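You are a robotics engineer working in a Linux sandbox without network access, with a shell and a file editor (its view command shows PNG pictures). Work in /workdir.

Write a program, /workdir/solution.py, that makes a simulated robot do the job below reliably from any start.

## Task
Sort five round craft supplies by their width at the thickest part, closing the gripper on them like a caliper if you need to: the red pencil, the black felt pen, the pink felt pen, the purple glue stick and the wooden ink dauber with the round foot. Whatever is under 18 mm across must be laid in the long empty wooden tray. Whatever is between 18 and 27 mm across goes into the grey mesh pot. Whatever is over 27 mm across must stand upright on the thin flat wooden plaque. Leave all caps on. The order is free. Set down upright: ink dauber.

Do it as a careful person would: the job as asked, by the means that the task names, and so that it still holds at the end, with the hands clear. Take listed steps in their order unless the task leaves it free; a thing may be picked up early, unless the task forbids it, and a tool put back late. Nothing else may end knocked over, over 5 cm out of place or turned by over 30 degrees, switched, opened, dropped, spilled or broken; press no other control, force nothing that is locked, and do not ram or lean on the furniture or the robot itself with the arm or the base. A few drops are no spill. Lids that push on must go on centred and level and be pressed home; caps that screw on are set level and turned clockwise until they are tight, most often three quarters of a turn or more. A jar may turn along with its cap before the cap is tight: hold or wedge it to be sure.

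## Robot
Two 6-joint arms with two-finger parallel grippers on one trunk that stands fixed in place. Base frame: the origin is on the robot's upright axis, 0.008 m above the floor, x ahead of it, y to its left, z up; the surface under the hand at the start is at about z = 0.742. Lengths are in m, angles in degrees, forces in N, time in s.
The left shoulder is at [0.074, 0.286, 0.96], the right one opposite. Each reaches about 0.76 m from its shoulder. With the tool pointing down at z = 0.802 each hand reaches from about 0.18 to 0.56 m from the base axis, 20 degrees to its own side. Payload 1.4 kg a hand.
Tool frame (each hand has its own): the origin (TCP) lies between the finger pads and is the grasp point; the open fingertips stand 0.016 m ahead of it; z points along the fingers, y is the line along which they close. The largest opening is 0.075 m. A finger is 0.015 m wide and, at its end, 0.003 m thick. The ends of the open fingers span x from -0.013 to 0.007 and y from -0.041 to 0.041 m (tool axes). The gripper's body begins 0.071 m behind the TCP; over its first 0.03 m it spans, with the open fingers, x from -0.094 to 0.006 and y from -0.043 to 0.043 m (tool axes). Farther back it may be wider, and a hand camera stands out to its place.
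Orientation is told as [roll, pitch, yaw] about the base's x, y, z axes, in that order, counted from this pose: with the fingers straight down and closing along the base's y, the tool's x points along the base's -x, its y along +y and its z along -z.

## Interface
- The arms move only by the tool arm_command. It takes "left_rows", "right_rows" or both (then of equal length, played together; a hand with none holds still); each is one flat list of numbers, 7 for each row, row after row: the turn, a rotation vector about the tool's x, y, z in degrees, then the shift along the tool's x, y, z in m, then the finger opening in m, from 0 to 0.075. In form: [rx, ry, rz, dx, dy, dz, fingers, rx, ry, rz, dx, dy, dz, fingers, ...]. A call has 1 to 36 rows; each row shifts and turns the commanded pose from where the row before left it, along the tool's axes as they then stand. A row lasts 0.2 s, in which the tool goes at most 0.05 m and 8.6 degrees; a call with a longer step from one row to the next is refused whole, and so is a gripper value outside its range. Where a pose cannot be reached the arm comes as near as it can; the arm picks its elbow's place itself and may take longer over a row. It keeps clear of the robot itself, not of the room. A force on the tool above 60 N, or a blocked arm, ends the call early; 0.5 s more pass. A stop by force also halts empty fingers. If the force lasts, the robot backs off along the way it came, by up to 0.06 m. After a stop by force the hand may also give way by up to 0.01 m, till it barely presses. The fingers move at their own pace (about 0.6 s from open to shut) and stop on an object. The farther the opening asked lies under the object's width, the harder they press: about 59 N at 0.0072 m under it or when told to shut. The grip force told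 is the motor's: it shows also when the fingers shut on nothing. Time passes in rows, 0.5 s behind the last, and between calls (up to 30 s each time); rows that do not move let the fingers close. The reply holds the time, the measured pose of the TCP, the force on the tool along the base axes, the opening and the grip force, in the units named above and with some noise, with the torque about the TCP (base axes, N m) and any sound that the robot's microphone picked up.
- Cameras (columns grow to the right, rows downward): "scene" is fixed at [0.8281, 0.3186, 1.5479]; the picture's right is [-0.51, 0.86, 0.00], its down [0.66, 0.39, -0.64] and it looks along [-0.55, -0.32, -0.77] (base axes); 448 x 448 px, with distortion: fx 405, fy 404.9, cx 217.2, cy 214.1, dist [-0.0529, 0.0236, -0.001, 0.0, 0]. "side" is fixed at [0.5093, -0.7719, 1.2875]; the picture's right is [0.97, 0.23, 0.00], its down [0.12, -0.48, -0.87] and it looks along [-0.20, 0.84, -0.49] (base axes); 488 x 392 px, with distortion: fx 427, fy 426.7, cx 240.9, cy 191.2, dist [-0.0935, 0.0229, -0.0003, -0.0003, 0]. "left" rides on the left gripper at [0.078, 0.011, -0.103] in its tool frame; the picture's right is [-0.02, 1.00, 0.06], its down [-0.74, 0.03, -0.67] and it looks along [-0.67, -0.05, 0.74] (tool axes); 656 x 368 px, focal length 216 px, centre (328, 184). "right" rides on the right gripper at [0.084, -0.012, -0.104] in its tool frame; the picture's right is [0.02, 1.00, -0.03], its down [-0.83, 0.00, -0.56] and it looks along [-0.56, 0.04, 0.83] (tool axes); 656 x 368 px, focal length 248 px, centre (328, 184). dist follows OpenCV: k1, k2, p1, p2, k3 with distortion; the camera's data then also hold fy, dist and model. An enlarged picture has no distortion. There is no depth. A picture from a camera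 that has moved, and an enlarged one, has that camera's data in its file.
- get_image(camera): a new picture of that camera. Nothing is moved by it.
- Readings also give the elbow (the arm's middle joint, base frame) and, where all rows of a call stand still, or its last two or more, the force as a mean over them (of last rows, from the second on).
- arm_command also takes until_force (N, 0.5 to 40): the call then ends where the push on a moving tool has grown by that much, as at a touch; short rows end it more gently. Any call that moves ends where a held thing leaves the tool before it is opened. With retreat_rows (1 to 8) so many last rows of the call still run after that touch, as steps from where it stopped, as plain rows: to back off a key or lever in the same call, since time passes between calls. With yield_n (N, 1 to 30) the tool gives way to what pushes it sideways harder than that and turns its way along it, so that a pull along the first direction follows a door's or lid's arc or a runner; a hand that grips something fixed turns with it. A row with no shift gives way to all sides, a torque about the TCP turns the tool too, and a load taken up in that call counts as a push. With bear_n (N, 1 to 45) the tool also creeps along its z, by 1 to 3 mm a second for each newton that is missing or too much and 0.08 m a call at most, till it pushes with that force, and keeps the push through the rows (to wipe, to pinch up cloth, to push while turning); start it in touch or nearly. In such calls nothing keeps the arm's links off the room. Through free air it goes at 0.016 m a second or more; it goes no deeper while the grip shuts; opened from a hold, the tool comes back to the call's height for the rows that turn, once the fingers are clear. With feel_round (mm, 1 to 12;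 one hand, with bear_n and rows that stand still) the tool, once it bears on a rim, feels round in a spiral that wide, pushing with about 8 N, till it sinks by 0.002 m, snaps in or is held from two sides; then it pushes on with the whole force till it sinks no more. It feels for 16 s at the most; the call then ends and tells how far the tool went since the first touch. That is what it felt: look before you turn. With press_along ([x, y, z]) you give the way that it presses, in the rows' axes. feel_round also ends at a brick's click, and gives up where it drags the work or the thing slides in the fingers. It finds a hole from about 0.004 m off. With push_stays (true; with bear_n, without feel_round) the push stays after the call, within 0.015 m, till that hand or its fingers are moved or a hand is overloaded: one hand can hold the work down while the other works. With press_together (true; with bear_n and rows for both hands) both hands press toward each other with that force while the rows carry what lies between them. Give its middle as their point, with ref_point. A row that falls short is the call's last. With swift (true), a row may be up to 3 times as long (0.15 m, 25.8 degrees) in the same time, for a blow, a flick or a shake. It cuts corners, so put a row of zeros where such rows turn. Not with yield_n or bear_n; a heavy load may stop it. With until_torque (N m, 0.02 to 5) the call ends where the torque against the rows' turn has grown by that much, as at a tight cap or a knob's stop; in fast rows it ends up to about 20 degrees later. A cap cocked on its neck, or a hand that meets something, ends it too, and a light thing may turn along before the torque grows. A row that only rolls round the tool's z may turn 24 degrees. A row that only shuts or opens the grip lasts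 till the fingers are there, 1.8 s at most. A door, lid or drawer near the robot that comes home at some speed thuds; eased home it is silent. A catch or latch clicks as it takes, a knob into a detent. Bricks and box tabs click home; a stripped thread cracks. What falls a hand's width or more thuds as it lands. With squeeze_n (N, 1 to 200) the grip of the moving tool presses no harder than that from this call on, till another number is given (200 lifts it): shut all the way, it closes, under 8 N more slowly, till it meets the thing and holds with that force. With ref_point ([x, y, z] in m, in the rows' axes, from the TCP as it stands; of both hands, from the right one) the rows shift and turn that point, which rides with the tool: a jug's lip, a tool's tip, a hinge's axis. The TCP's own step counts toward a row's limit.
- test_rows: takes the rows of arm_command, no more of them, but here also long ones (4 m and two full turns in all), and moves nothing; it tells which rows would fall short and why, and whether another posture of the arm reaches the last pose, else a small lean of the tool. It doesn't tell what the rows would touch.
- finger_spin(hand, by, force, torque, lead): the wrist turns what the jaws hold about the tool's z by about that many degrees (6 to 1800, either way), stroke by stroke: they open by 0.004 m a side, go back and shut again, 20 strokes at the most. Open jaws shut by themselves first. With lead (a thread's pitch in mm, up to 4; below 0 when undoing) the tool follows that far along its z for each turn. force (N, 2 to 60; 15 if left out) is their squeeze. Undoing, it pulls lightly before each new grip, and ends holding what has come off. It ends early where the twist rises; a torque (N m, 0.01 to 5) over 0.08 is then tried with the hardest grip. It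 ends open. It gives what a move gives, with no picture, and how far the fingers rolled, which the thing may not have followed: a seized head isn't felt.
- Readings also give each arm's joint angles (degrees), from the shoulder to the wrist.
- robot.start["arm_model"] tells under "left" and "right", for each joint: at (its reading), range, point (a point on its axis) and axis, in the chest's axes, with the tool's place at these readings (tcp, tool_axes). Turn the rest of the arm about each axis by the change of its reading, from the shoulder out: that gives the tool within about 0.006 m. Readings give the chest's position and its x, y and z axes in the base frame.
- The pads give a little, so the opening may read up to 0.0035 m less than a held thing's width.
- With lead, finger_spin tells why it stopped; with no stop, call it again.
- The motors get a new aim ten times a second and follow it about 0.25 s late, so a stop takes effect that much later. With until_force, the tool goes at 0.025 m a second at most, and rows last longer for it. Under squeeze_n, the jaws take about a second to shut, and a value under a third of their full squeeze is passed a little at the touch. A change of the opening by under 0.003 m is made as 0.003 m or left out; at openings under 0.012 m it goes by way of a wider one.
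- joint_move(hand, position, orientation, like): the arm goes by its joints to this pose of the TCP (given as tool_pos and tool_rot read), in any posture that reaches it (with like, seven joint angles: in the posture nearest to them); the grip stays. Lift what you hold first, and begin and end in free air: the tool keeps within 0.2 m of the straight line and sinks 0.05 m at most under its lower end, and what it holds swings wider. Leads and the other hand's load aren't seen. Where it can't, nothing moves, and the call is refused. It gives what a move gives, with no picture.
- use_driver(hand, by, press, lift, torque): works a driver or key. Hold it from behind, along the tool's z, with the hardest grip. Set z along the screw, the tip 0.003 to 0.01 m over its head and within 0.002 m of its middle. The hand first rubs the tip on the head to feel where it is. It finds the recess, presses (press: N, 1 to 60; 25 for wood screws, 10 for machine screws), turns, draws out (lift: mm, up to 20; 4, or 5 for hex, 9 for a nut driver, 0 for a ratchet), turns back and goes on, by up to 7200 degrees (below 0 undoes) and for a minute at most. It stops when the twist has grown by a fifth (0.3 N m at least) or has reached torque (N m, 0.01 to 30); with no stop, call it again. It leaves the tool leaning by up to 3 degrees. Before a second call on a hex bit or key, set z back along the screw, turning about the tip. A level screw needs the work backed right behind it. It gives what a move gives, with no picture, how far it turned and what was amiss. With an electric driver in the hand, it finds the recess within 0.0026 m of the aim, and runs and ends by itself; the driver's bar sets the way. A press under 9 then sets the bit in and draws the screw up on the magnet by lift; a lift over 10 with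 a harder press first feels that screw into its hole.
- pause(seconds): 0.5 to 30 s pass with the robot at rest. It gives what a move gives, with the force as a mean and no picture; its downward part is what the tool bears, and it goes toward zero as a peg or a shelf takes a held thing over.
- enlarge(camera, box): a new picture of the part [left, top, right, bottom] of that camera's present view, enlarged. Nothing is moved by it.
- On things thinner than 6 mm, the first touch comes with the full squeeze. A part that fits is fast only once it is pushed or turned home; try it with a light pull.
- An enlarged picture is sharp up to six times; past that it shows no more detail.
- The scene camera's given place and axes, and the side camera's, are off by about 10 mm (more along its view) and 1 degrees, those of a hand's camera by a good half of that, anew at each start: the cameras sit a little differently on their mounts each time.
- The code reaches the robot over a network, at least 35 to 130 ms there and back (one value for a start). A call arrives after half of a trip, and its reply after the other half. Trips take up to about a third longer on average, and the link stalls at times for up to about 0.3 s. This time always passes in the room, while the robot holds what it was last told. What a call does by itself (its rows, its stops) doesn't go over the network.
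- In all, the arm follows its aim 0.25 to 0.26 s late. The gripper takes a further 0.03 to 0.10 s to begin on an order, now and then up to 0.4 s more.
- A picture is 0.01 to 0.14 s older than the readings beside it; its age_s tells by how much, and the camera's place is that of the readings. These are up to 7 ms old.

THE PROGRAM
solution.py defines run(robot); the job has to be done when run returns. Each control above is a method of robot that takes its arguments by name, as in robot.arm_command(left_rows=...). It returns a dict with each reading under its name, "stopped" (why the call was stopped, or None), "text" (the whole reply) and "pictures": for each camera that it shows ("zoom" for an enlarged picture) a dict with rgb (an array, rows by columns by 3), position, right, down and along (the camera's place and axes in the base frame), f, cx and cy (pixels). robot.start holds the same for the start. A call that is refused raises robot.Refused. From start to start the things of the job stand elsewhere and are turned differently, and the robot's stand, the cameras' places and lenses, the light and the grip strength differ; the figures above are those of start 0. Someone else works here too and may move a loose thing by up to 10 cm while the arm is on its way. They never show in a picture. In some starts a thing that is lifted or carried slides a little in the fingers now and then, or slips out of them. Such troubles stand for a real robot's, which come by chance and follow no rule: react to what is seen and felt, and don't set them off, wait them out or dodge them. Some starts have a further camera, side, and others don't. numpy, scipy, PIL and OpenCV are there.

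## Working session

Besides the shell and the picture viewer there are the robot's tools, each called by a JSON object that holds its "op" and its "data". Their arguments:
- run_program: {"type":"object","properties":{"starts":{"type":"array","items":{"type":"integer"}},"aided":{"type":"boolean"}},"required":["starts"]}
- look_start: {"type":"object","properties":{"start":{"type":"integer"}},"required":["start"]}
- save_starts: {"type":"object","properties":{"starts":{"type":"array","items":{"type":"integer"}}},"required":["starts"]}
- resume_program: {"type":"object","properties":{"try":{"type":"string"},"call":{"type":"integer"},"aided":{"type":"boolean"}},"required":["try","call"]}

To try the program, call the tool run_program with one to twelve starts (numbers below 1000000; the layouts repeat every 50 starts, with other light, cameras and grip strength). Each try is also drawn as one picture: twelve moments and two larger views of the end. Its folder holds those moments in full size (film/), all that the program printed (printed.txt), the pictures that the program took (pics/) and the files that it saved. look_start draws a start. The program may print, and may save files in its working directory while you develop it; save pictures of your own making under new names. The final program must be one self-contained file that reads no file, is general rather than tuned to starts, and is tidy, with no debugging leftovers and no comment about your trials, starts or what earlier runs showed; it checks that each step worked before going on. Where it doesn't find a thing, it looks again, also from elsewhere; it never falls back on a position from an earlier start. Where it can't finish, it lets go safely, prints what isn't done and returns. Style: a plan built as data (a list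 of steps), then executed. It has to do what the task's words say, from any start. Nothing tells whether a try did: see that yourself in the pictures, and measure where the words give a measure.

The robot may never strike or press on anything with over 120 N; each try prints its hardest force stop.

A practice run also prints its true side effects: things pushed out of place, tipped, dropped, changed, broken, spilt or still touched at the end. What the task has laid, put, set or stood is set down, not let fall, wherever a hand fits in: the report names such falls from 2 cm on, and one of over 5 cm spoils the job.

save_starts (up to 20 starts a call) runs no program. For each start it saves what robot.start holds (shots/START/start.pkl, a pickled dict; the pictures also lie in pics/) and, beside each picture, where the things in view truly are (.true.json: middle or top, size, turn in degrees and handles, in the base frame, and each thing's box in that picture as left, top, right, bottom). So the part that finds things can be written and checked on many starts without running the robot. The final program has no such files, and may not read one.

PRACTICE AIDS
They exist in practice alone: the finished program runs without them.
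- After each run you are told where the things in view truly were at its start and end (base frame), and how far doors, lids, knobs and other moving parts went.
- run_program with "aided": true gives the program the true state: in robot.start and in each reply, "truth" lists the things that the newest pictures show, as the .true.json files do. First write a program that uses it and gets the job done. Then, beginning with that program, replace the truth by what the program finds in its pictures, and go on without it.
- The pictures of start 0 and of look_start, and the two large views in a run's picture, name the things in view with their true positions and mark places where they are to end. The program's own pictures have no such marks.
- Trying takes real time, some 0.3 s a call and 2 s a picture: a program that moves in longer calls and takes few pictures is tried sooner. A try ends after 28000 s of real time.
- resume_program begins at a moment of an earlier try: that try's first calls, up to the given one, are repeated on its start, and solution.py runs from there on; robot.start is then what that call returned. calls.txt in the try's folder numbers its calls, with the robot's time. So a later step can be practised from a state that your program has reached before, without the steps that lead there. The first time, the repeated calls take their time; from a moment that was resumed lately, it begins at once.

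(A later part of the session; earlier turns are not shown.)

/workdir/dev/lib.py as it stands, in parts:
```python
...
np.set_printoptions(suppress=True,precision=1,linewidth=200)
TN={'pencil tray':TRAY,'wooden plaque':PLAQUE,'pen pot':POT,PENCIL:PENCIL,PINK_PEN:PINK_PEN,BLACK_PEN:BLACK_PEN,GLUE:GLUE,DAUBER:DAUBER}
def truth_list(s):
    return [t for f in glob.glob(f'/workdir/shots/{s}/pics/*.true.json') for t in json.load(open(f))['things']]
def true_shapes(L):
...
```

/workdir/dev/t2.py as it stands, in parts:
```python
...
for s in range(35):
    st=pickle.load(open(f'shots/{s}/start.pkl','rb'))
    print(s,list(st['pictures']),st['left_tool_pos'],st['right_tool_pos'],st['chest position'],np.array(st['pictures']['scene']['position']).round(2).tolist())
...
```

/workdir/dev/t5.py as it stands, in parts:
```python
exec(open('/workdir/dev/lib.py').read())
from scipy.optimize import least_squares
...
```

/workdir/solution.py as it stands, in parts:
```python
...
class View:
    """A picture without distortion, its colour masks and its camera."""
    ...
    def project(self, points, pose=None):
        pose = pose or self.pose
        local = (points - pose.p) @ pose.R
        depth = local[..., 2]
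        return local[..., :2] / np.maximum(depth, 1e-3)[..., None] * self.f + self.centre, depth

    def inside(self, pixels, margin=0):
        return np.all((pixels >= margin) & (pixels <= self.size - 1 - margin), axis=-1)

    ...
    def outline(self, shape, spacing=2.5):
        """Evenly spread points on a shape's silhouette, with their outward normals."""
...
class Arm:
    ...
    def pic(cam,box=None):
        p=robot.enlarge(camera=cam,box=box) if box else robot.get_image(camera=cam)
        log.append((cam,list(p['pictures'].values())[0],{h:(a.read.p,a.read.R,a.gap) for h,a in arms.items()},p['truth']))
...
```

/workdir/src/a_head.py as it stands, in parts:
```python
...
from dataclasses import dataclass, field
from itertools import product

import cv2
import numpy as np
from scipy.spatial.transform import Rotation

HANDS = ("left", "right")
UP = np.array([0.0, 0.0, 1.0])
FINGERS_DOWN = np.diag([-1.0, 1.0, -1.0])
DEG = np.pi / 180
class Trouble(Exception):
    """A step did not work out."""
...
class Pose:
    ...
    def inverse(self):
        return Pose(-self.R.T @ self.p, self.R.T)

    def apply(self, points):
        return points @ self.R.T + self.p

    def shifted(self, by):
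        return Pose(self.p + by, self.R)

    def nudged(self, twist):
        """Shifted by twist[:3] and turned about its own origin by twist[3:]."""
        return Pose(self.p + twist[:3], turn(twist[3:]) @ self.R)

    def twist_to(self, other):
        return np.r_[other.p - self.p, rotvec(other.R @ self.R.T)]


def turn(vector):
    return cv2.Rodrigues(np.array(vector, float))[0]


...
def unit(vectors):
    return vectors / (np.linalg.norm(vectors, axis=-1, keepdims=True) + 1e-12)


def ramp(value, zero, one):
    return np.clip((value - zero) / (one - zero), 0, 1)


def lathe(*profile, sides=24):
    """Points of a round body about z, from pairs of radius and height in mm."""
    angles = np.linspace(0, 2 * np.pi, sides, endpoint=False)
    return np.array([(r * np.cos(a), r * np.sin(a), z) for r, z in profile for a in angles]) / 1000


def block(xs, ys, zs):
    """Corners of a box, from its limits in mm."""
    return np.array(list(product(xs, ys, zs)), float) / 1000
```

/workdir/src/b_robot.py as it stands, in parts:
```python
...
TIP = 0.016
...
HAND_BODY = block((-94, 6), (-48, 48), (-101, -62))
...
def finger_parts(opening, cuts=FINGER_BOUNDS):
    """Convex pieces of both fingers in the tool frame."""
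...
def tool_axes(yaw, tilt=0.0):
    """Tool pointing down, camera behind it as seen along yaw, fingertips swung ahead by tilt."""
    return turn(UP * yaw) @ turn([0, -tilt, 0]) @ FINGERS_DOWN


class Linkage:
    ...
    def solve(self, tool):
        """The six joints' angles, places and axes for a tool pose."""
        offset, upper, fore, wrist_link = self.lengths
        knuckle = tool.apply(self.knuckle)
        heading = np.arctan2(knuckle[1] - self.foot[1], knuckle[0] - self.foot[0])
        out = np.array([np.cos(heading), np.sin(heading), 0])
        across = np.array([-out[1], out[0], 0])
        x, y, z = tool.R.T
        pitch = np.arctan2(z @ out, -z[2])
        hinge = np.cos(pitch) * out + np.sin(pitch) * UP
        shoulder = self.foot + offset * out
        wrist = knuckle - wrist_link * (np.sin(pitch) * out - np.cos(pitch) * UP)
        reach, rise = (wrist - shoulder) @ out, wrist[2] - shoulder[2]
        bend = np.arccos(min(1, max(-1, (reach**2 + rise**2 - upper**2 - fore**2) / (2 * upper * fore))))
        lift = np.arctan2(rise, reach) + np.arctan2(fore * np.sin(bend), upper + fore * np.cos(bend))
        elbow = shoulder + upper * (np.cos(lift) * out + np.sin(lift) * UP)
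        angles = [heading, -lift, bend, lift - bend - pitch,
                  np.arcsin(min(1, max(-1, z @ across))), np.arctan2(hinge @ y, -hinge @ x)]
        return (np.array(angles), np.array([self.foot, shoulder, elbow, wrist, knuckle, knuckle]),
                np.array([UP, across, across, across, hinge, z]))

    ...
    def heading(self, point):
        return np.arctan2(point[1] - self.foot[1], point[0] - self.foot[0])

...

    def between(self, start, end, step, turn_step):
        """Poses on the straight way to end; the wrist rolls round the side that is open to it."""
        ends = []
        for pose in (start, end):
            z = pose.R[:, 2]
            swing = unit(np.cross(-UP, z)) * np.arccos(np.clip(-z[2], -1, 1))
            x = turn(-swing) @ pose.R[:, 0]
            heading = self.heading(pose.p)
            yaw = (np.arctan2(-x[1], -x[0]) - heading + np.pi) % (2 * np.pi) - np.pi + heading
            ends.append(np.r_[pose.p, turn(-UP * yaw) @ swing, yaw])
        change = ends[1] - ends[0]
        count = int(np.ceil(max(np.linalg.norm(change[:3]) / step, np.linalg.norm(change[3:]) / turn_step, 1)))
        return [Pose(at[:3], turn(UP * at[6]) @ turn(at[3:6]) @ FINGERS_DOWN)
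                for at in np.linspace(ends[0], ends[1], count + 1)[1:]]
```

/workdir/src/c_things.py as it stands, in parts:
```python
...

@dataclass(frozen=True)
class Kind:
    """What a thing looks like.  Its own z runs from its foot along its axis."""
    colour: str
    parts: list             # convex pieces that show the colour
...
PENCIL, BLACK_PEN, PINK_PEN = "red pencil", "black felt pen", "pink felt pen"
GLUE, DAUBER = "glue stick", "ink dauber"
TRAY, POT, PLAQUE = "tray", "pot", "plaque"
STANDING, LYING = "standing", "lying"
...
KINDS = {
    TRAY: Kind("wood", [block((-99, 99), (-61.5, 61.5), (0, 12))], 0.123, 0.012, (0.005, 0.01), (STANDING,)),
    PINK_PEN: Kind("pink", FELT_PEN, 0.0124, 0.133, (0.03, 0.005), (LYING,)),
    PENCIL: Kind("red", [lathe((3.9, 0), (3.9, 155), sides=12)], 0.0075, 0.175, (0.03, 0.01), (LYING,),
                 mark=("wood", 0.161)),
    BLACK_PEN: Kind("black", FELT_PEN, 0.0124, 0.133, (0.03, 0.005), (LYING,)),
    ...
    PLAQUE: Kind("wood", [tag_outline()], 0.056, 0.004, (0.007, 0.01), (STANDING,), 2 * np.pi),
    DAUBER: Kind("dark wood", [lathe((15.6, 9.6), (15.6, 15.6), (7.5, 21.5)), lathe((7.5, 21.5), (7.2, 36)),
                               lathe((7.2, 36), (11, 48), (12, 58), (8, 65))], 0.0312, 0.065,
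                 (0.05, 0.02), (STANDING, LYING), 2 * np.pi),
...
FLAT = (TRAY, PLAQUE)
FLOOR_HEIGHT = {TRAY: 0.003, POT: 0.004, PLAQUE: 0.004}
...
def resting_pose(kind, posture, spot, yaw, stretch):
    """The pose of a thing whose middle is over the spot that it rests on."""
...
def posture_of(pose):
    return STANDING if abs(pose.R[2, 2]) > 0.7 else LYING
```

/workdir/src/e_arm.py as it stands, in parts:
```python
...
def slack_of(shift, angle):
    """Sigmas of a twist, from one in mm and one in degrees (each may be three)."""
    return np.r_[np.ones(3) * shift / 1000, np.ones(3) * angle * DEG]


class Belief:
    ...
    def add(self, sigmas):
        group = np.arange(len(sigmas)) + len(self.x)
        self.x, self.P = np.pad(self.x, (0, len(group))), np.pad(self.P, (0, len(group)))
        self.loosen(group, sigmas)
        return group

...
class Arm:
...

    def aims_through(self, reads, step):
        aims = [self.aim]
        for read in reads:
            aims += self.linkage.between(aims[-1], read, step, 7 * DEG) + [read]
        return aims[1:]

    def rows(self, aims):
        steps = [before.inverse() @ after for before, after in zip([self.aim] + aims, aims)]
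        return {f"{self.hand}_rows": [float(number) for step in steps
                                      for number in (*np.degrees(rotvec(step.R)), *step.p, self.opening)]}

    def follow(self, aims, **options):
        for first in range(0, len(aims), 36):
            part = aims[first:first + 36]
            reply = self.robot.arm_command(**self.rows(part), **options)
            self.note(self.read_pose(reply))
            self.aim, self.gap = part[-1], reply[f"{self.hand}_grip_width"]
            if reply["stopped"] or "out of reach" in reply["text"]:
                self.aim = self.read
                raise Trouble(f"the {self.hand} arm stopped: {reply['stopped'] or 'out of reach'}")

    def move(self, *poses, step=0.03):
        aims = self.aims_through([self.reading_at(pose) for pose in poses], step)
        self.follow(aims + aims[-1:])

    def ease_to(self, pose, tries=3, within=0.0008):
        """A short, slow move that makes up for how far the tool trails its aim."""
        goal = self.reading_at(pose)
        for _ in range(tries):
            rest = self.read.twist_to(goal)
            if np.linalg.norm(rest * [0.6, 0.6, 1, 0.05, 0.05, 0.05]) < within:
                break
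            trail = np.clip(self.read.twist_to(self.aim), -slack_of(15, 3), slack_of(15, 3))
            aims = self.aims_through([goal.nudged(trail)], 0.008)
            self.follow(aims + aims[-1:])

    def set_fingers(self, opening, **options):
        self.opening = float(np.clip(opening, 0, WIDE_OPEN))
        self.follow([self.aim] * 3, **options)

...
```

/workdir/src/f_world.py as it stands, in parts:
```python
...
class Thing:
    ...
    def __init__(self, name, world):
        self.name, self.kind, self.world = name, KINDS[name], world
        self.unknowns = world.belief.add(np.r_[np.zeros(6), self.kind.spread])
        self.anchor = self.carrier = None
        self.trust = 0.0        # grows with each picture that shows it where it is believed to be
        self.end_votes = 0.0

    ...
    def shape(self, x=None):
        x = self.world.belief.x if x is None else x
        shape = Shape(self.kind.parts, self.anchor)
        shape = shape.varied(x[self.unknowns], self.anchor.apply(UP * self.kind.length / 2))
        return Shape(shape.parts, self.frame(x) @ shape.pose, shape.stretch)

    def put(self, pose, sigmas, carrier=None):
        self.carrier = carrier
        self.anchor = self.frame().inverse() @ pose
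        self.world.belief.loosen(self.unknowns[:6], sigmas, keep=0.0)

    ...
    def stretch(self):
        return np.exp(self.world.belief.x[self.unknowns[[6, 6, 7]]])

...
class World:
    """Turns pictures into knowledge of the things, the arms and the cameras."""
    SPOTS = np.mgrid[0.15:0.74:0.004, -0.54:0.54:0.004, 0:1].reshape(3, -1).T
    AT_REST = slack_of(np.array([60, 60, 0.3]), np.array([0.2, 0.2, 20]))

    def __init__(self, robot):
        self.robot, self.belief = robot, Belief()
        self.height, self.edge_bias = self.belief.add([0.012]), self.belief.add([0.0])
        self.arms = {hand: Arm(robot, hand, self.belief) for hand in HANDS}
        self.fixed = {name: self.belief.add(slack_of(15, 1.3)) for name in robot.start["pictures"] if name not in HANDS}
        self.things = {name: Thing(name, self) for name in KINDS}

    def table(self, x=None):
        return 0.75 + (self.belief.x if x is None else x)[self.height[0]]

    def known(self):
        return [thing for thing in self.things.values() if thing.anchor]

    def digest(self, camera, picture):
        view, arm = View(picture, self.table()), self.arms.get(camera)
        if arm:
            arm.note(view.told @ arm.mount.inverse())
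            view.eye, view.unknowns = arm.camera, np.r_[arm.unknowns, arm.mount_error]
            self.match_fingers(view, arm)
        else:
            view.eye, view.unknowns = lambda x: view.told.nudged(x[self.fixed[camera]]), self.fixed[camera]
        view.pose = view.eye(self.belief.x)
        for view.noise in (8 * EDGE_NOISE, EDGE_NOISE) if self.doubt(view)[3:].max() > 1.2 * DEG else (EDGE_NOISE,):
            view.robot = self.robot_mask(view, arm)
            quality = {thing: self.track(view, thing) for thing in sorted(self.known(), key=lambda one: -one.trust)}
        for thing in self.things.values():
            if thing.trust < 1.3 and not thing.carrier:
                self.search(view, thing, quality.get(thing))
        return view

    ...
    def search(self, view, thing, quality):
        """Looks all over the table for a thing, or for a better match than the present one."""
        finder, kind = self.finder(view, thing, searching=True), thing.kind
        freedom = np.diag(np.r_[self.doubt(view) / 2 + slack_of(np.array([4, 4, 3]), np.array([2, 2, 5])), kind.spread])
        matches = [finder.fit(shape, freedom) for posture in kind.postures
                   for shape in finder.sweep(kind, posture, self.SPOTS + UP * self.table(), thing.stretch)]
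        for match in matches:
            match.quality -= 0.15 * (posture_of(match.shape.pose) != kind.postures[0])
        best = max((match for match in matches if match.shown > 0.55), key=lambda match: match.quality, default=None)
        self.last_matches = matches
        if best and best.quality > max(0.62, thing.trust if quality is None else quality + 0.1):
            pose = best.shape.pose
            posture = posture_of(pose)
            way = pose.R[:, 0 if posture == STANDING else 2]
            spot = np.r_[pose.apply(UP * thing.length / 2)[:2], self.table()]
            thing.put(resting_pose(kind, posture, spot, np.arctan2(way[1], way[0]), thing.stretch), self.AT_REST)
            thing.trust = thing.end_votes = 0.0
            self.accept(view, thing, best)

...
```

View /workdir/dev/a.png

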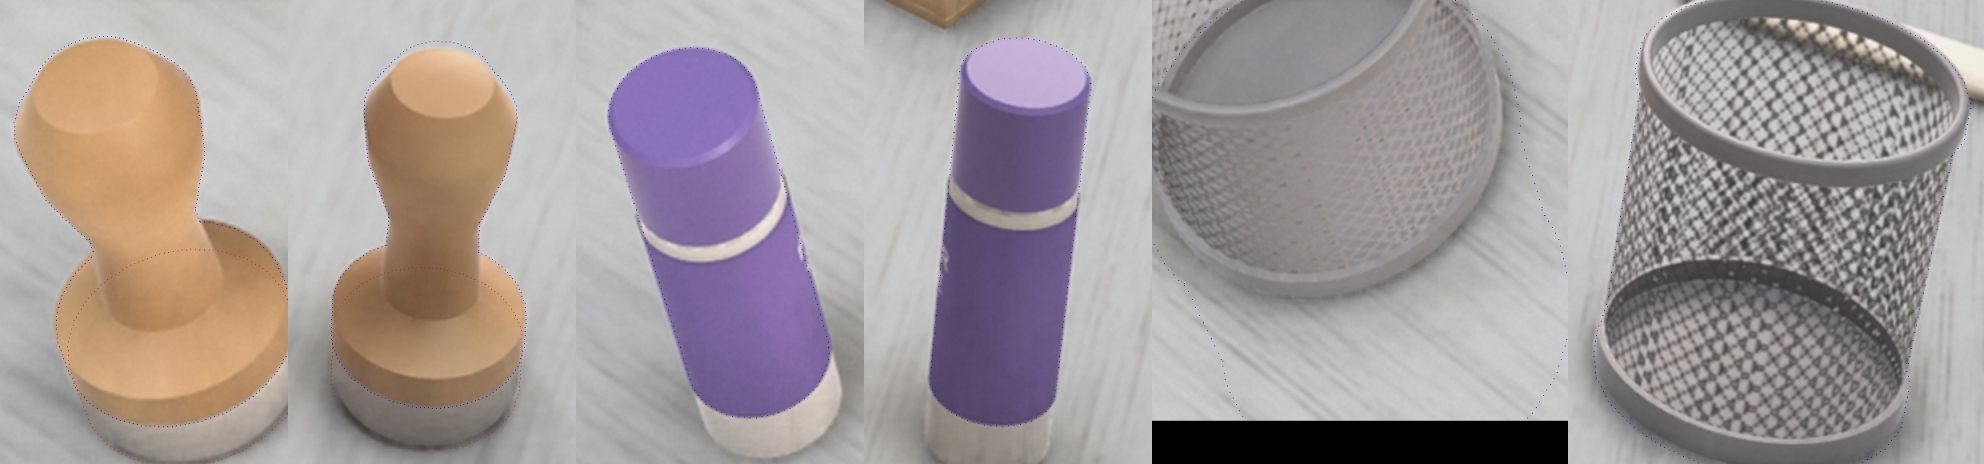

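```bash
cd /workdir; export OMP_NUM_THREADS=1; python - <<'E'
def edit(p,*pairs):
    s=open(p).read()
    for a,b in pairs:
        assert a in s,(p,a)
        s=s.replace(a,b)
    open(p,'w').write(s)
open('dev/ed.py','w').write('''def edit(p,*pairs):
    p='/workdir/'+p;s=open(p).read()
    for a,b in pairs:
        if isinstance(a,tuple): i=s.index(a[0]);a=s[i:s.index(a[1],i)] if a[1] else s[i:]
        assert a in s,(p,a)
        s=s.replace(a,b)
    open(p,'w').write(s)
''')
exec(open('dev/ed.py').read())
edit('src/a_head.py',("from itertools import product\n","from functools import partial\nfrom itertools import product\n"),("from scipy.spatial.transform","from scipy.spatial import ConvexHull\nfrom scipy.spatial.transform"),
('''def ramp(''','''def wrapped(angle):
    return (angle + np.pi) % (2 * np.pi) - np.pi


def yaw_of(way):
    return np.arctan2(way[1], way[0])


def ramp('''),
('"""Corners of a box, from its limits in mm."""','"""The points of a box at these places along its axes, given in mm."""'))
edit('src/b_robot.py',(('    def between(',None),'''    def between(self, start, end, step, turn_step=7 * DEG):
        """Poses on a way to end that bends round the arm's foot; the wrist rolls round its open side."""
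        ends = []
        for pose in (start, end):
            z = pose.R[:, 2]
            swing = unit(np.cross(-UP, z)) * np.arccos(np.clip(-z[2], -1, 1))
            heading = self.heading(pose.p)
            yaw = wrapped(yaw_of(-turn(-swing) @ pose.R[:, 0]) - heading) + heading
            radius = np.linalg.norm((pose.p - self.foot)[:2])
            ends.append(np.r_[radius, 0, pose.p[2] - self.foot[2], heading, yaw, turn(-UP * yaw) @ swing])
        change = ends[1] - ends[0]
        length = np.linalg.norm(change[:4] * [1, 1, 1, max(ends[0][0], ends[1][0])])
        count = int(np.ceil(max(length / step, np.linalg.norm(change[4:]) / turn_step, 1)))
        return [Pose(self.foot + turn(UP * at[3]) @ at[:3], turn(UP * at[4]) @ turn(at[5:]) @ FINGERS_DOWN)
                for at in np.linspace(ends[0], ends[1], count + 1)[1:]]
'''),("return np.arctan2(point[1] - self.foot[1], point[0] - self.foot[0])","return yaw_of(point - self.foot)"),
("np.arctan2(knuckle[1] - self.foot[1], knuckle[0] - self.foot[0])","self.heading(knuckle)"),
("BALL =","WRIST = block((-84, -4), (-40, 40), (-215, -101))\nBALL ="))
edit('src/c_things.py',("lathe((15.6, 9.6), (15.6, 15.6), (7.5, 21.5)), lathe((7.5, 21.5), (7.2, 36)),","lathe((15.6, 10), (15.6, 16), (7.5, 22)), lathe((7.5, 22), (7.2, 36)),"),("(12, 58), (8, 65))], 0.0312, 0.065","(12, 57.5), (8, 64.2))], 0.0312, 0.0645"),
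("FLAT = ","SUPPLIES = (PENCIL, BLACK_PEN, PINK_PEN, GLUE, DAUBER)\nFLAT = "),
('''

@dataclass
class Shape''','''

def destination(width):
    return TRAY if width < 0.018 else POT if width <= 0.027 else PLAQUE


def skin(name):
    """Points a few mm apart on the parts of a thing that a hand could meet."""
    kind = KINDS[name]
    if name in FLAT:
        x, y, z = kind.parts[0].max(axis=0) * 1000 - [1.5, 1.5, 0]
        return np.vstack([block(np.linspace(-x, x, 50), (-y, y), (z,)), block((-x, x), np.linspace(-y, y, 30), (z,))])
    heights = np.linspace(0, kind.length * 1000, int(kind.length / 0.005))
    return lathe(*[(kind.width * 500, z) for z in heights], sides=4 * int(kind.width / 0.005))


@dataclass
class Shape'''))
edit('src/e_arm.py',(('    def aims_through','    def rows'),'''    def within_reach(self, pose):
        """The pose, leant outward as little as is needed to reach it."""
        across = turn(UP * self.linkage.heading(pose.p))[:, 1]
        leant = (Pose(pose.p, turn(-across * lean * DEG) @ pose.R) for lean in range(0, 70, 3))
        return next((other for other in leant if self.slack(other) > 2 * DEG), pose)

    def path(self, start, end, step=0.03):
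        return [self.within_reach(pose) for pose in self.linkage.between(start, end, step)]

    def aims_through(self, reads, step):
        aims = [self.aim]
        for read in reads:
            aims += self.linkage.between(aims[-1], read, step, 8 * DEG)
        return aims[1:] + 2 * aims[-1:]

'''),(('    def move(','    def ease_to'),'''    def move(self, *poses, step=0.03):
        way = []
        for start, end in zip((self.tool(), *poses), poses):
            way += way[-1:] * 2 + self.path(start, end, step)
        self.follow(self.aims_through(map(self.reading_at, way), 0.045))

'''),('''            aims = self.aims_through([goal.nudged(trail)], 0.008)
            self.follow(aims + aims[-1:])
''','''            self.follow(self.aims_through([goal.nudged(trail)], 0.01))
'''))
edit('src/f_world.py',("        self.anchor = self.carrier = None\n","        self.skin = skin(name)\n        self.anchor = self.carrier = None\n"),
('''    def digest(self''','''    def surface(self, point):
        """The spot under a point that a thing would rest on."""
        height = 0.0
        for base in self.known():
            if base.name in FLOOR_HEIGHT and np.all(np.abs(base.pose.inverse().apply(point)[:2]) < base.skin.max(axis=0)[:2]):
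                height = FLOOR_HEIGHT[base.name]
        return np.r_[point[:2], self.table() + height]

    def lay(self, thing, pose, sigmas):
        """Takes a thing to have come to rest from about this pose."""
        posture = posture_of(pose)
        spot = self.surface(pose.apply(UP * thing.length / 2))
        yaw = yaw_of(pose.R[:, 0 if posture == STANDING else 2])
        thing.put(resting_pose(thing.kind, posture, spot, yaw, thing.stretch), sigmas)

    def look(self, camera):
        if camera in self.arms:
            return self.digest(camera, self.robot.get_image(camera=camera)["pictures"][camera])
        whole = View(self.robot.start["pictures"][camera], self.table())
        corners = np.clip(whole.project(self.WORK_SPACE)[0], 0, whole.size - 1)
        box = [int(edge) for edge in (*corners.min(axis=0), *corners.max(axis=0))]
        return self.digest(camera, self.robot.enlarge(camera=camera, box=box)["pictures"]["zoom"])

    def digest(self'''),
("    AT_REST =","    WORK_SPACE = block((170, 680), (-460, 420), (750, 820))\n    AT_REST ="),
(("            pose = best.shape.pose","            thing.trust = thing.end"),"            self.lay(thing, best.shape.pose, self.AT_REST)\n"))
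E
cat > src/g_plan.py <<'E'


# --------------------------------------------------------------------------- choosing grasps and releases

@dataclass
class Move:
    arm: Arm
    tool: callable          # gives the pose from what is known at the moment
    opening: float
    dip: float              # over how much of the way down it must already be in line
    cost: float


class Room:
    """Tells how much room a hand, and what it holds, has among the other things."""
    ROBOT = np.vstack([block((145,), range(-450, 451, 6), range(765, 836, 10)),
                       block(range(45, 145, 15), range(-450, 451, 15), (835,))])
    PLENTY = 0.03

    def __init__(self, world, leave_out=None):
        self.table = world.table()
        self.points = np.vstack([self.ROBOT] + [thing.shape().place(thing.skin) for thing in world.known()
                                                if thing is not leave_out])
        self.hulls = {}

    def pieces(self, arm, opening):
        if (arm, opening) not in self.hulls:
            parts = finger_parts(opening) + [HAND_BODY, WRIST, arm.camera_body]
            self.hulls[arm, opening] = [(part, np.unique(ConvexHull(part).equations.round(6), axis=0)) for part in parts]
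        return self.hulls[arm, opening]

    def for_hand(self, arm, tool, opening):
        near = self.points[(self.points[:, 2] > tool.p[2] - 0.07) & (np.sum((self.points - tool.p)**2, axis=1) < 0.06)]
        near, room = tool.inverse().apply(near), self.PLENTY
        for part, faces in self.pieces(arm, opening):
            close = near[np.all((near > part.min(axis=0) - room) & (near < part.max(axis=0) + room), axis=1)]
            room = (close @ faces[:, :3].T + faces[:, 3]).max(axis=1).min(initial=room)
            room = min(room, tool.apply(part[part[:, 2] < -0.02])[:, 2].min(initial=np.inf) - self.table)
        return room

    def for_thing(self, thing, pose):
        x, y, z = pose.inverse().apply(self.points).T
        beyond = np.maximum(np.hypot(x, y) - thing.width / 2, np.abs(z - thing.length / 2) - thing.length / 2)
        return beyond.min(initial=self.PLENTY)

    @staticmethod
    def cost(room):
        return np.inf if room < -0.004 else (max(0.0, 0.016 - room) / 0.006) ** 2


class Planner:
    """Finds how to take one thing so that it can also be set down."""
    YAWS = np.radians([0, -20, 20, -40, 40, -60, 60, -80, 80, -100, 100])
    LANES = ((-0.034, 0), (0.034, 0), (0, 0.5), (-0.017, 2), (0.017, 2), (-0.044, 1), (0.044, 1))

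    def __init__(self, world, thing):
        self.world, self.thing, self.room = world, thing, Room(world, thing)
        self.stands = STANDING in thing.kind.postures

    def grasp_pose(self, yaw, tilt, station):
        """The pads on the thing's axis at station; yaw counts from a lying thing's own direction."""
        pose = self.thing.pose
        point, overlap = pose.apply(UP * station), 0.01
        if posture_of(pose) == LYING:
            yaw += yaw_of(pose.R[:, 2])
            free = point[2] - self.world.surface(point)[2] - 0.0064 * abs(np.sin(tilt))
            overlap = np.clip(free / np.cos(tilt), 0.001, overlap)
        axes = tool_axes(yaw, tilt)
        return Pose(point - axes[:, 2] * (TIP - overlap), axes)

    def release_pose(self, hold, base, offset, yaw, rise):
        """The thing with its axis risen by rise, its lowest point at offset from the base."""
        hold, base = hold(), base()
        tilt = wrapped(rise - np.arctan2(-hold.R[2, 2], -hold.R[0, 2]))
        tool = Pose(np.zeros(3), tool_axes(yaw + yaw_of(base.R[:, 0]), tilt))
        points = (tool @ hold).apply(self.thing.skin * self.thing.stretch)
        return tool.shifted(base.apply(offset) - np.r_[points.mean(axis=0)[:2], points[:, 2].min()])

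    def grasps(self, arm):
        thing, middle = self.thing, self.thing.length / 2
        if posture_of(thing.pose) == STANDING:
            yaws, tilts = arm.linkage.heading(thing.middle) + self.YAWS, (10, 0, 20, 30, -10, 40, 50, 60)
        else:
            yaws, tilts = (0, np.pi), (0, -10, 10, -20, 20, -28, 30, 40, 48) if self.stands else (0, -10, 10, -20, 20, 30)
        stations = [(thing.length - 0.01, 0)] if self.stands else [(middle, 0), (middle - 0.018, 2), (middle + 0.018, 2)]
        for tilt, (station, off_centre) in product(tilts, stations):
            awkward = off_centre + ((tilt - tilts[0]) / (40 if self.stands else 12)) ** 2
            yield [Move(arm, partial(self.grasp_pose, yaw, tilt * DEG, station), thing.width + spare, 0.02, awkward + tight)
                   for yaw in yaws for spare, tight in ((0.02, 0), (0.01, 1))]

    def releases(self, arm, hold, target):
        """Ways to set the thing down on the target, which is a thing, or None for the bare table."""
        def move(base, offset, yaw, rise, dip, cost):
            pose = partial(self.release_pose, hold, base, np.array(offset), yaw, rise * DEG)
            return Move(arm, pose, self.thing.width + 0.008, dip, cost)

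        def level(point):
            return Pose(point, turn(UP * arm.linkage.heading(point)))

        floor = FLOOR_HEIGHT[target.name]
        leans = ((90, 0), (82, 3), (98, 3), (76, 7), (104, 7))
        if target.name == TRAY:
            return [move(lambda: target.pose, (0, lane, floor), yaw, rise, 0.012, cost)
                    for (lane, cost), yaw, rise in product(self.LANES, (0, np.pi), (0, 180))]
        if target.name == PLAQUE:
            return [move(lambda: level(target.pose.p), (0, 0, floor), yaw, rise, 0.005, cost)
                    for (rise, cost), yaw in product(leans, self.YAWS)]
        return [move(lambda: level(target.pose.p), turn(UP * yaw) @ (-back, 0, floor + drop), yaw, rise,
                     target.length - drop, cost + 300 * drop)
                for (rise, cost), yaw, back, drop in product(leans, self.YAWS, (0, 0.01), (0, 0.005, 0.01, 0.016, 0.03))]

    def cheapest(self, moves, hold=None, limit=np.inf):
        """The best of the moves once reach and room are counted in, if it costs less than limit."""
        best = None
        for move in sorted(moves, key=lambda one: one.cost):
            if move.cost >= limit:
                break
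            tool = move.tool()
            slack = min(move.arm.slack(tool), move.arm.slack(tool.shifted(UP * (move.dip + 0.01)))) if tool.R[2, 2] < -0.2 else -1
            if slack < 3 * DEG:
                continue
            move.cost += 3 * ramp(slack, 15 * DEG, 3 * DEG) ** 2 + 0.3 * tool.R[:, 1].dot(unit(tool.p - move.arm.linkage.foot)) ** 2
            if move.cost < limit and hold:
                move.cost += Room.cost(self.room.for_thing(self.thing, tool @ hold()) + 0.003)
            if move.cost < limit:
                move.cost += Room.cost(self.room.for_hand(move.arm, tool, move.opening))
            if move.cost < limit:
                best, limit = move, move.cost
        return best

    def best_release(self, arm, hold, target, limit=np.inf):
        return self.cheapest(self.releases(arm, hold, target), hold, limit)

    def best_grasp(self, target):
        grasps = [self.cheapest(alike) for arm in self.world.arms.values() for alike in self.grasps(arm)]
        best, limit = None, 30.0
        for grasp in sorted(filter(None, grasps), key=lambda one: one.cost):
            hold = grasp.tool().inverse() @ self.thing.pose
            release = self.best_release(grasp.arm, lambda: hold, target, limit - grasp.cost)
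            if release:
                grasp.cost += release.cost
                best, limit = grasp, grasp.cost
        return best
E
cat > src/h_job.py <<'E'


# --------------------------------------------------------------------------- the steps

class Job:
    PARKED = (0.25, 0.48, 0.97, 20, 0)
    LOOKOUTS = ((0.3, 0.2, 0.95, -15, -8), (0.33, 0.05, 0.95, 40, 0), (0.42, 0.33, 0.96, -85, 0),
                (0.46, 0.12, 0.97, -20, 10))
    SQUEEZE = 25

    def __init__(self, robot):
        self.world = World(robot)
        self.things, self.arms = self.world.things, self.world.arms
        self.parked = set()

    def target(self, thing):
        return self.things[destination(thing.width)]

    def travel(self, arm, goal):
        """Goes up, across and down, as low as the things on the way allow."""
        for other in self.arms.values():
            if other is not arm:
                self.park(other)
        self.parked.discard(arm)
        load = next((thing for thing in self.things.values() if thing.carrier is arm), None)
        start, room = arm.tool(), Room(self.world, load)
        hold = load and start.inverse() @ load.pose
        height = max(start.p[2], goal.p[2])
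        while True:
            level = [pose.shifted(UP * (height - pose.p[2])) for pose in (start, goal)]
            least = min(min(room.for_hand(arm, pose, max(arm.opening, arm.gap)),
                            room.for_thing(load, pose @ hold) if load else 1) for pose in arm.path(*level, 0.02))
            if least > 0.025 or height > room.table + 0.24:
                return arm.move(*level, goal)
            height += 0.015

    def park(self, arm):
        if arm not in self.parked:
            tool = arm.tool()
            arm.move(tool.shifted(UP * max(0, self.world.table() + 0.19 - tool.p[2])), arm.station(*self.PARKED))
            self.parked.add(arm)

    def look_around(self, wanted, least=0):
        """Looks from more and more places until the wanted things are well seen."""
        outlooks = [(self.arms[hand], lookout) for lookout in self.LOOKOUTS for hand in HANDS]
        for count, (arm, lookout) in enumerate(outlooks):
            if count >= least and all(thing.trust > 1.3 for thing in wanted):
                return
            if count == 0:
                for other in self.arms.values():
                    self.park(other)
                for camera in self.world.fixed:
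                    self.world.look(camera)
            arm.opening = 0.03
            self.travel(arm, arm.station(*lookout))
            self.world.look(arm.hand)

    def approach(self, move, watched):
        """Comes down on a pose, looking on the way; false if what it depends on has moved or gone."""
        arm, planned = move.arm, move.tool()
        self.travel(arm, planned.shifted(UP * (move.dip + 0.05)))
        for height in (move.dip + 0.008, 0, 0):
            self.world.look(arm.hand)
            change = planned.twist_to(move.tool())
            if watched.trust < 1 or np.linalg.norm(change / slack_of(15, 12)) > 1:
                arm.move(planned.shifted(UP * (move.dip + 0.05)))
                return False
            arm.ease_to(move.tool().shifted(UP * height), tries=2)
        return True

    def survey(self):
        for thing in self.things.values():
            thing.trust = min(thing.trust, 0.6)
        self.look_around(self.things.values(), least=2)

    def pick(self, name):
        thing = self.things[name]
        for _ in range(4):
            self.look_around([thing, self.target(thing)])
            grasp = Planner(self.world, thing).best_grasp(self.target(thing))
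            if not grasp:
                raise Trouble("no hand can take it there")
            grasp.arm.opening = grasp.opening
            if self.approach(grasp, thing):
                break
        else:
            raise Trouble("it does not stay where it was seen")
        arm = grasp.arm
        arm.set_fingers(0, squeeze_n=self.SQUEEZE)
        hold = arm.tool().inverse() @ thing.pose
        axes = turn(np.cross(hold.R[:, 2], unit(hold.R[:, 2] * [1, 0, 1]))) @ hold.R
        thing.put(Pose(hold.p * [1, 0, 1], axes), slack_of(np.array([1, 0.7, 1]), 2), arm)

    def measure(self, name):
        thing = self.things[name]
        arm = thing.carrier
        if not 0.4 * thing.width < arm.gap < thing.width + 0.004:
            raise Trouble("the fingers did not close on it")

    def lift(self, name):
        thing = self.things[name]
        arm = thing.carrier
        arm.move(arm.tool().shifted(UP * 0.04), step=0.012)
        self.world.look(arm.hand)

    def place(self, name):
        thing = self.things[name]
        arm, target = thing.carrier, self.target(thing)
        for _ in range(4):
            release = Planner(self.world, thing).best_release(arm, lambda: arm.tool().inverse() @ thing.pose, target)
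            if not release:
                raise Trouble("there is no room to set it down")
            if self.approach(release, target):
                break
        else:
            raise Trouble("its place does not stay where it was seen")
        pose = thing.pose
        arm.set_fingers(max(release.opening, arm.gap + 0.008))
        self.world.lay(thing, pose, slack_of(np.array([5, 5, 0.5]), np.array([0.5, 0.5, 4])))
        arm.move(arm.tool().shifted(UP * 0.08), step=0.012)

    def check(self, name):
        arm = next(arm for arm in self.arms.values() if arm not in self.parked)
        self.world.look(arm.hand)


def run(robot):
    job = Job(robot)
    job.survey()
    for name in (BLACK_PEN, GLUE, DAUBER, PINK_PEN, PENCIL):
        for step in (job.pick, job.measure, job.lift, job.place, job.check):
            step(name)
    job.survey()
    for arm in job.arms.values():
        job.park(arm)
E
cat > dev/harness.py <<'E'


# ===================== development harness (not part of the final program)
import pickle as _pk, time as _t, traceback as _tb
_LOG=[];_OUT=[None];_EV=[];_DR=[];_ST={'truth':{},'t':0,'n':0}
def _p(*a): print(*a,file=_OUT[0],flush=True)
_TN={'pencil tray':TRAY,'wooden plaque':PLAQUE,'pen pot':POT,PENCIL:PENCIL,PINK_PEN:PINK_PEN,BLACK_PEN:BLACK_PEN,GLUE:GLUE,DAUBER:DAUBER}
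def _v(a,k=1000,d=0): return ','.join(f'{x*k:.{d}f}' for x in a)
def _plain(o): return {k:(('P',v.p,v.R) if isinstance(v,Pose) else ('A',v.hand) if isinstance(v,Arm) else v) for k,v in vars(o).items() if isinstance(v,(Pose,Arm,float,int,bool,type(None),np.floating,np.bool_)) or k=='slopes'}
def _snap(w): return dict(x=w.belief.x.copy(),P=w.belief.P.copy(),things={n:_plain(t) for n,t in w.things.items()},arms={h:_plain(a) for h,a in w.arms.items()})
class _Rob:
    def __init__(s,r): s.r=r;s.start=r.start;s.Refused=r.Refused
    def __getattr__(s,k):
        def call(**kw):
            r=getattr(s.r,k)(**kw);_ST['n']+=1
            for t in r.get('truth') or []:
                if 'centre' in t and t['name'] in _TN: _ST['truth'][_TN[t['name']]]=t
            if k=='arm_command':
                h='left' if 'left_rows' in kw else 'right';_ST['t']=r['time_s']
                extra=[l for l in r['text'].split('\n') if any(q in l for q in('reach','sound','heard','thud','click','left the','slip'))]
                _p(f"    #{_ST['n']} {r['time_s']:.0f}s {h[0]} n{len(kw[h+'_rows'])//7} p {_v(r[h+'_tool_pos'],d=1)} r {_v(r[h+'_tool_rot'],1)} F {_v(r.get(h+'_mean force') or r[h+'_force'],1)} g {r[h+'_grip_width']*1000:.1f}/{r[h+'_grasp_force']:.0f}",r['stopped'] or '',*extra)
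            return r
        return call
def _wrap(cls,name):
    def deco(f):
        old=getattr(cls,name);g=lambda *a,**k:f(old,*a,**k);g.__name__=name;setattr(cls,name,g)
    return deco
@_wrap(Finder,'fit')
def _(old,f,*a,**k):
    m=old(f,*a,**k);_ST.setdefault('m',[]).append(m);return m
@_wrap(World,'track')
def _(old,w,v,t):
    _ST['m']=[];q=old(w,v,t)
    if _ST['m'] and v.noise<1:
        m=max(_ST['m'],key=lambda m:m.quality);_EV.append(f'{t.name[:4].strip()}:{m.quality*100:.0f}/{m.shown*100:.0f}'+('' if q else '!' if q==0 else '~'));_DR.append((m.edges.pixels,(0,255,0) if q else (0,0,255)))
    return q
@_wrap(World,'search')
def _(old,w,v,t,*q):
    a=t.anchor;_ST['m']=[];old(w,v,t,*q);_EV.append(f'?{t.name[:4].strip()}'+str(sorted([int(m.quality*100) for m in _ST['m'] if m.shown>.55])[::-1][:2]).replace(' ','')+('*' if t.anchor is not a else ''))
@_wrap(World,'learn')
def _(old,w,*a):
    r=old(w,*a)
    if not r: _EV.append('GATE')
    return r
def _picture(w,v):
    im=np.ascontiguousarray(np.clip(v.rgb*190,0,255).astype('u1')[:,:,::-1])
    for px,col in [(v.outline(t.shape()).pixels,(255,0,0)) for t in w.known()]+_DR:
        for u in px[v.inside(px)].round().astype(int): im[u[1],u[0]]=col
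    return im
@_wrap(World,'digest')
def _(old,w,cam,pic):
    sn=_snap(w);_EV.clear();_DR.clear();t0=_t.process_time();v=old(w,cam,pic);T=_ST['truth'];_ST['truth']={}
    _LOG.append((cam,{**pic,'rgb':cv2.imencode('.png',pic['rgb'])[1]},sn,T))
    _p(f'  [{len(_LOG)-1}] {cam} {_t.process_time()-t0:.1f}s',*_EV)
    def e(t):
        c=np.array(T[t.name]['centre']);m=t.middle
        if t.name==GLUE: m=t.pose.apply(UP*t.length*.45)
        if 'felt' in t.name: y=(T[t.name]['yaw']-90)*DEG;c=c+.003*np.array([np.cos(y),np.sin(y),0])
        return f"{t.name[:4].strip()} {_v(m-c)}"+(f" HELD tilt {np.degrees(np.arccos(t.pose.R[2,2])):.0f}/{T[t.name]['tilt']} foot {T[t.name]['foot_top_z'][0]} in {_v(t.carrier.tool().inverse().apply(t.middle),d=1)}" if t.carrier else '')
    if T: _p('       err',f'table {w.table():.4f}',' | '.join(e(t) for t in w.known() if t.name in T))
    im=_picture(w,v);cv2.putText(im,str(len(_LOG)-1),(4,16),0,.6,(0,0,255),2);cv2.imwrite(f'v{len(_LOG)-1:03d}.png',im)
    return v
@_wrap(Job,'approach')
def _(old,j,m,*a,**k):
    t=m.tool();_p(f"  approach {m.arm.hand} {_v(t.p)} yaw {np.degrees(yaw_of(t.R[:,1]))-90:.0f} tilt {np.degrees(np.arctan2(-t.R[2,0],-t.R[2,2])):.0f} open {m.opening*1000:.0f} dip {m.dip*1000:.0f} cost {m.cost:.1f}");r=old(j,m,*a,**k)
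    _p('  ->',r,_v(m.tool().twist_to(m.arm.tool())/slack_of(1,1),1,1));return r
for _n in ('survey','pick','measure','lift','place','check','let_go'):
    if hasattr(Job,_n):
        @_wrap(Job,_n)
        def _(old,j,*a,n=_n):
            _p('STEP',n,*[x for x in a if isinstance(x,str)],f'cpu {_t.process_time():.0f}')
            try: return old(j,*a)
            except Trouble as e: _p('TROUBLE',n,*[x for x in a if isinstance(x,str)],e);raise
_run=run
def run(robot):
    _OUT[0]=open('out.txt','w')
    try: _run(_Rob(robot))
    except Exception: _p('CRASH',_tb.format_exc());print('CRASH')
    _pk.dump(({k:v for k,v in dict(robot.start).items()},_LOG),open('log.pkl','wb'))
E
cat > mk.sh <<'E'
cd /workdir; if [ "$1" = final ]; then cat src/*.py > solution.py; else cat src/*.py dev/harness.py $@ > solution.py; fi; python -m py_compile solution.py && wc -l solution.py
E
cat > dev/off2.py <<'E'
exec(open('/workdir/dev/lib.py').read())
import time
class R: pass
for s in map(int,sys.argv[1:]):
    R.start=pickle.load(open(f'shots/{s}/start.pkl','rb'));j=Job(R);w=j.world;z,S=true_shapes(truth_list(s));w.belief.x[w.height]=z-.75
    for n,t in w.things.items(): w.belief.x[t.unknowns[6:]]=np.log(S[n].stretch[1:]);t.put(S[n].pose,np.zeros(6));t.trust=2
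    o=[];t0=time.time()
    for n in SUPPLIES:
        t=w.things[n];P=Planner(w,t);g=P.best_grasp(j.target(t))
        if not g: o.append(n[:4]+' NONE');continue
        hold=g.tool().inverse()@t.pose;r=P.best_release(g.arm,lambda:hold,j.target(t));T=g.tool()
        o.append(f"{n[:3]} {g.arm.hand[0]} c{g.cost:.1f} t{np.degrees(np.arctan2(-T.R[2,0],-T.R[2,2])):.0f} r{P.room.for_hand(g.arm,T,g.opening)*1000:.0f}/{P.room.for_hand(g.arm,r.tool(),r.opening)*1000:.0f}"+(f" drop{(j.target(t).length-r.dip)*1000:.0f} lean{np.degrees(np.arccos(min(1,(r.tool()@hold).R[2,2]))):.0f}" if n==GLUE else ''))
    print(s,' | '.join(o),f'{time.time()-t0:.0f}s')
E
python dev/off2.py 0 1 2 3 4 5 6 7 11 13
```

```text
0 red r c0.9 t-0 r15/14 | bla l c0.5 t-0 r17/30 | pin l c0.6 t-0 r30/30 | glu r c3.5 t40 r30/6 drop0 lean0 | ink r c0.1 t10 r30/30 2s
1 red r c3.3 t10 r10/13 | bla l c0.6 t-0 r22/30 | pin l c0.8 t-0 r18/30 | glu r c1.4 t30 r30/10 drop0 lean0 | ink r c0.2 t10 r18/30 1s
2 red r c0.8 t-0 r30/14 | bla l c0.6 t-0 r30/30 | pin l c0.8 t-0 r14/30 | glu r c1.3 t20 r30/9 drop0 lean0 | ink r c0.1 t10 r30/30 1s
3 red r c3.9 t-10 r14/12 | bla l c2.1 t-0 r11/30 | pin l c0.7 t-0 r30/30 | glu r c2.0 t20 r19/8 drop0 lean0 | ink r c0.3 t20 r14/30 1s
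4 red r c1.0 t-0 r13/14 | bla l c0.6 t-0 r30/30 | pin l c0.7 t-0 r25/30 | glu r c4.6 t30 r30/6 drop5 lean0 | ink r c0.2 t20 r24/22 2s
5 red r c3.3 t10 r8/13 | bla l c0.6 t-0 r20/30 | pin l c1.5 t-10 r28/30 | glu r c2.5 t30 r30/7 drop0 lean0 | ink r c0.1 t10 r30/30 1s
6 red l c4.1 t20 r12/13 | bla l c0.5 t-0 r15/30 | pin l c5.1 t-0 r3/30 | glu r c0.8 t20 r30/11 drop0 lean0 | ink r c0.2 t20 r24/18 1s
7 red r c2.5 t10 r13/13 | bla l c1.6 t-0 r10/30 | pin l c1.0 t-0 r14/30 | glu r c1.4 t20 r30/10 drop0 lean0 | ink r c0.4 t30 r21/26 1s
11 red l c4.1 t-0 r6/14 | bla l c0.6 t-0 r21/30 | pin l c1.0 t-0 r13/30 | glu r c1.5 t20 r18/9 drop0 lean0 | ink r c0.4 t10 r18/30 1s
13 red r c0.8 t-0 r17/14 | bla l c1.5 t-0 r10/30 | pin l c0.7 t-0 r21/30 | glu r c4.0 t30 r30/4 drop0 lean0 | ink r c0.1 t10 r20/30 2s
```

```bash
cd /workdir; sh mk.sh
```

```text
1274 solution.py
```

{"op": "run_program", "data": {"starts": [2], "aided": true}}

```text
start 2: the program ran to its end; ended at 46 s after 23 calls; force stops 0; side effects: black pen is still touched; picture: runs/007_start2/film.png
truly, at the start (base frame, m): black felt pen middle [0.29, 0.181, 0.748], turned -97.0 degrees; pencil tray top [0.314, 0.009, 0.745], turned -28.0 degrees; pink felt pen middle [0.247, -0.106, 0.748], turned -97.0 degrees; red pencil middle [0.274, -0.326, 0.746], turned 74.0 degrees; ink dauber middle [0.364, -0.388, 0.774], turned -137.0 degrees; plaque 2 face top [0.464, -0.275, 0.746], turned -148.0 degrees; glue stick middle [0.38, -0.196, 0.783], turned -85.0 degrees; pen pot top [0.498, -0.102, 0.746], turned 23.0 degrees; glue stick cap middle [0.38, -0.196, 0.821], turned -85.0 degrees; black felt pen cap middle [0.24, 0.186, 0.748], turned -97.0 degrees; crumpled pink paper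 ball middle [0.42, -0.444, 0.755], turned -119.0 degrees; wooden plaque middle [0.464, -0.275, 0.744], turned -148.0 degrees; pink felt pen cap middle [0.197, -0.1, 0.748], turned -97.0 degrees; pen pot middle [0.498, -0.102, 0.791], turned 23.0 degrees; pencil tray middle [0.314, 0.009, 0.748], turned -28.0 degrees; rubber stamp middle [0.628, -0.383, 0.779], turned -134.0 degrees
truly, at the end (base frame, m): black felt pen middle [0.287, 0.182, 0.784], turned -97.0 degrees; pencil tray top [0.314, 0.009, 0.745], turned -28.0 degrees; pink felt pen middle [0.247, -0.106, 0.748], turned -97.0 degrees; red pencil middle [0.274, -0.326, 0.746], turned 74.0 degrees; ink dauber middle [0.364, -0.388, 0.774], turned -137.0 degrees; plaque 2 face top [0.464, -0.275, 0.746], turned -148.0 degrees; glue stick middle [0.38, -0.196, 0.783], turned -85.0 degrees; pen pot top [0.498, -0.102, 0.746], turned 23.0 degrees; black felt pen cap middle [0.236, 0.188, 0.785], turned -97.0 degrees; pencil tray middle [0.314, 0.009, 0.748], turned -28.0 degrees; crumpled pink paper ball middle [0.42, -0.444, 0.755], turned -119.0 degrees; pink felt pen cap middle [0.197, -0.1, 0.748], turned -97.0 degrees; bone folder middle [0.552, 0.014, 0.745], turned -4.0 degrees; glue stick cap middle [0.38, -0.196, 0.821], turned -85.0 degrees; pen pot middle [0.498, -0.102, 0.791], turned 23.0 degrees; wooden plaque middle [0.464, -0.275, 0.744], turned -148.0 degrees
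truly, parts that move: sharpener crank turns from 0 (shut) to 360 (open) degrees: 0 at the start, 0 to 0 on the way, 0 at the end; ink pad lid turns from 0 (shut) to 120 (open) degrees: -0 at the start, -0 to -0 on the way, -0 at the end
CRASH
```

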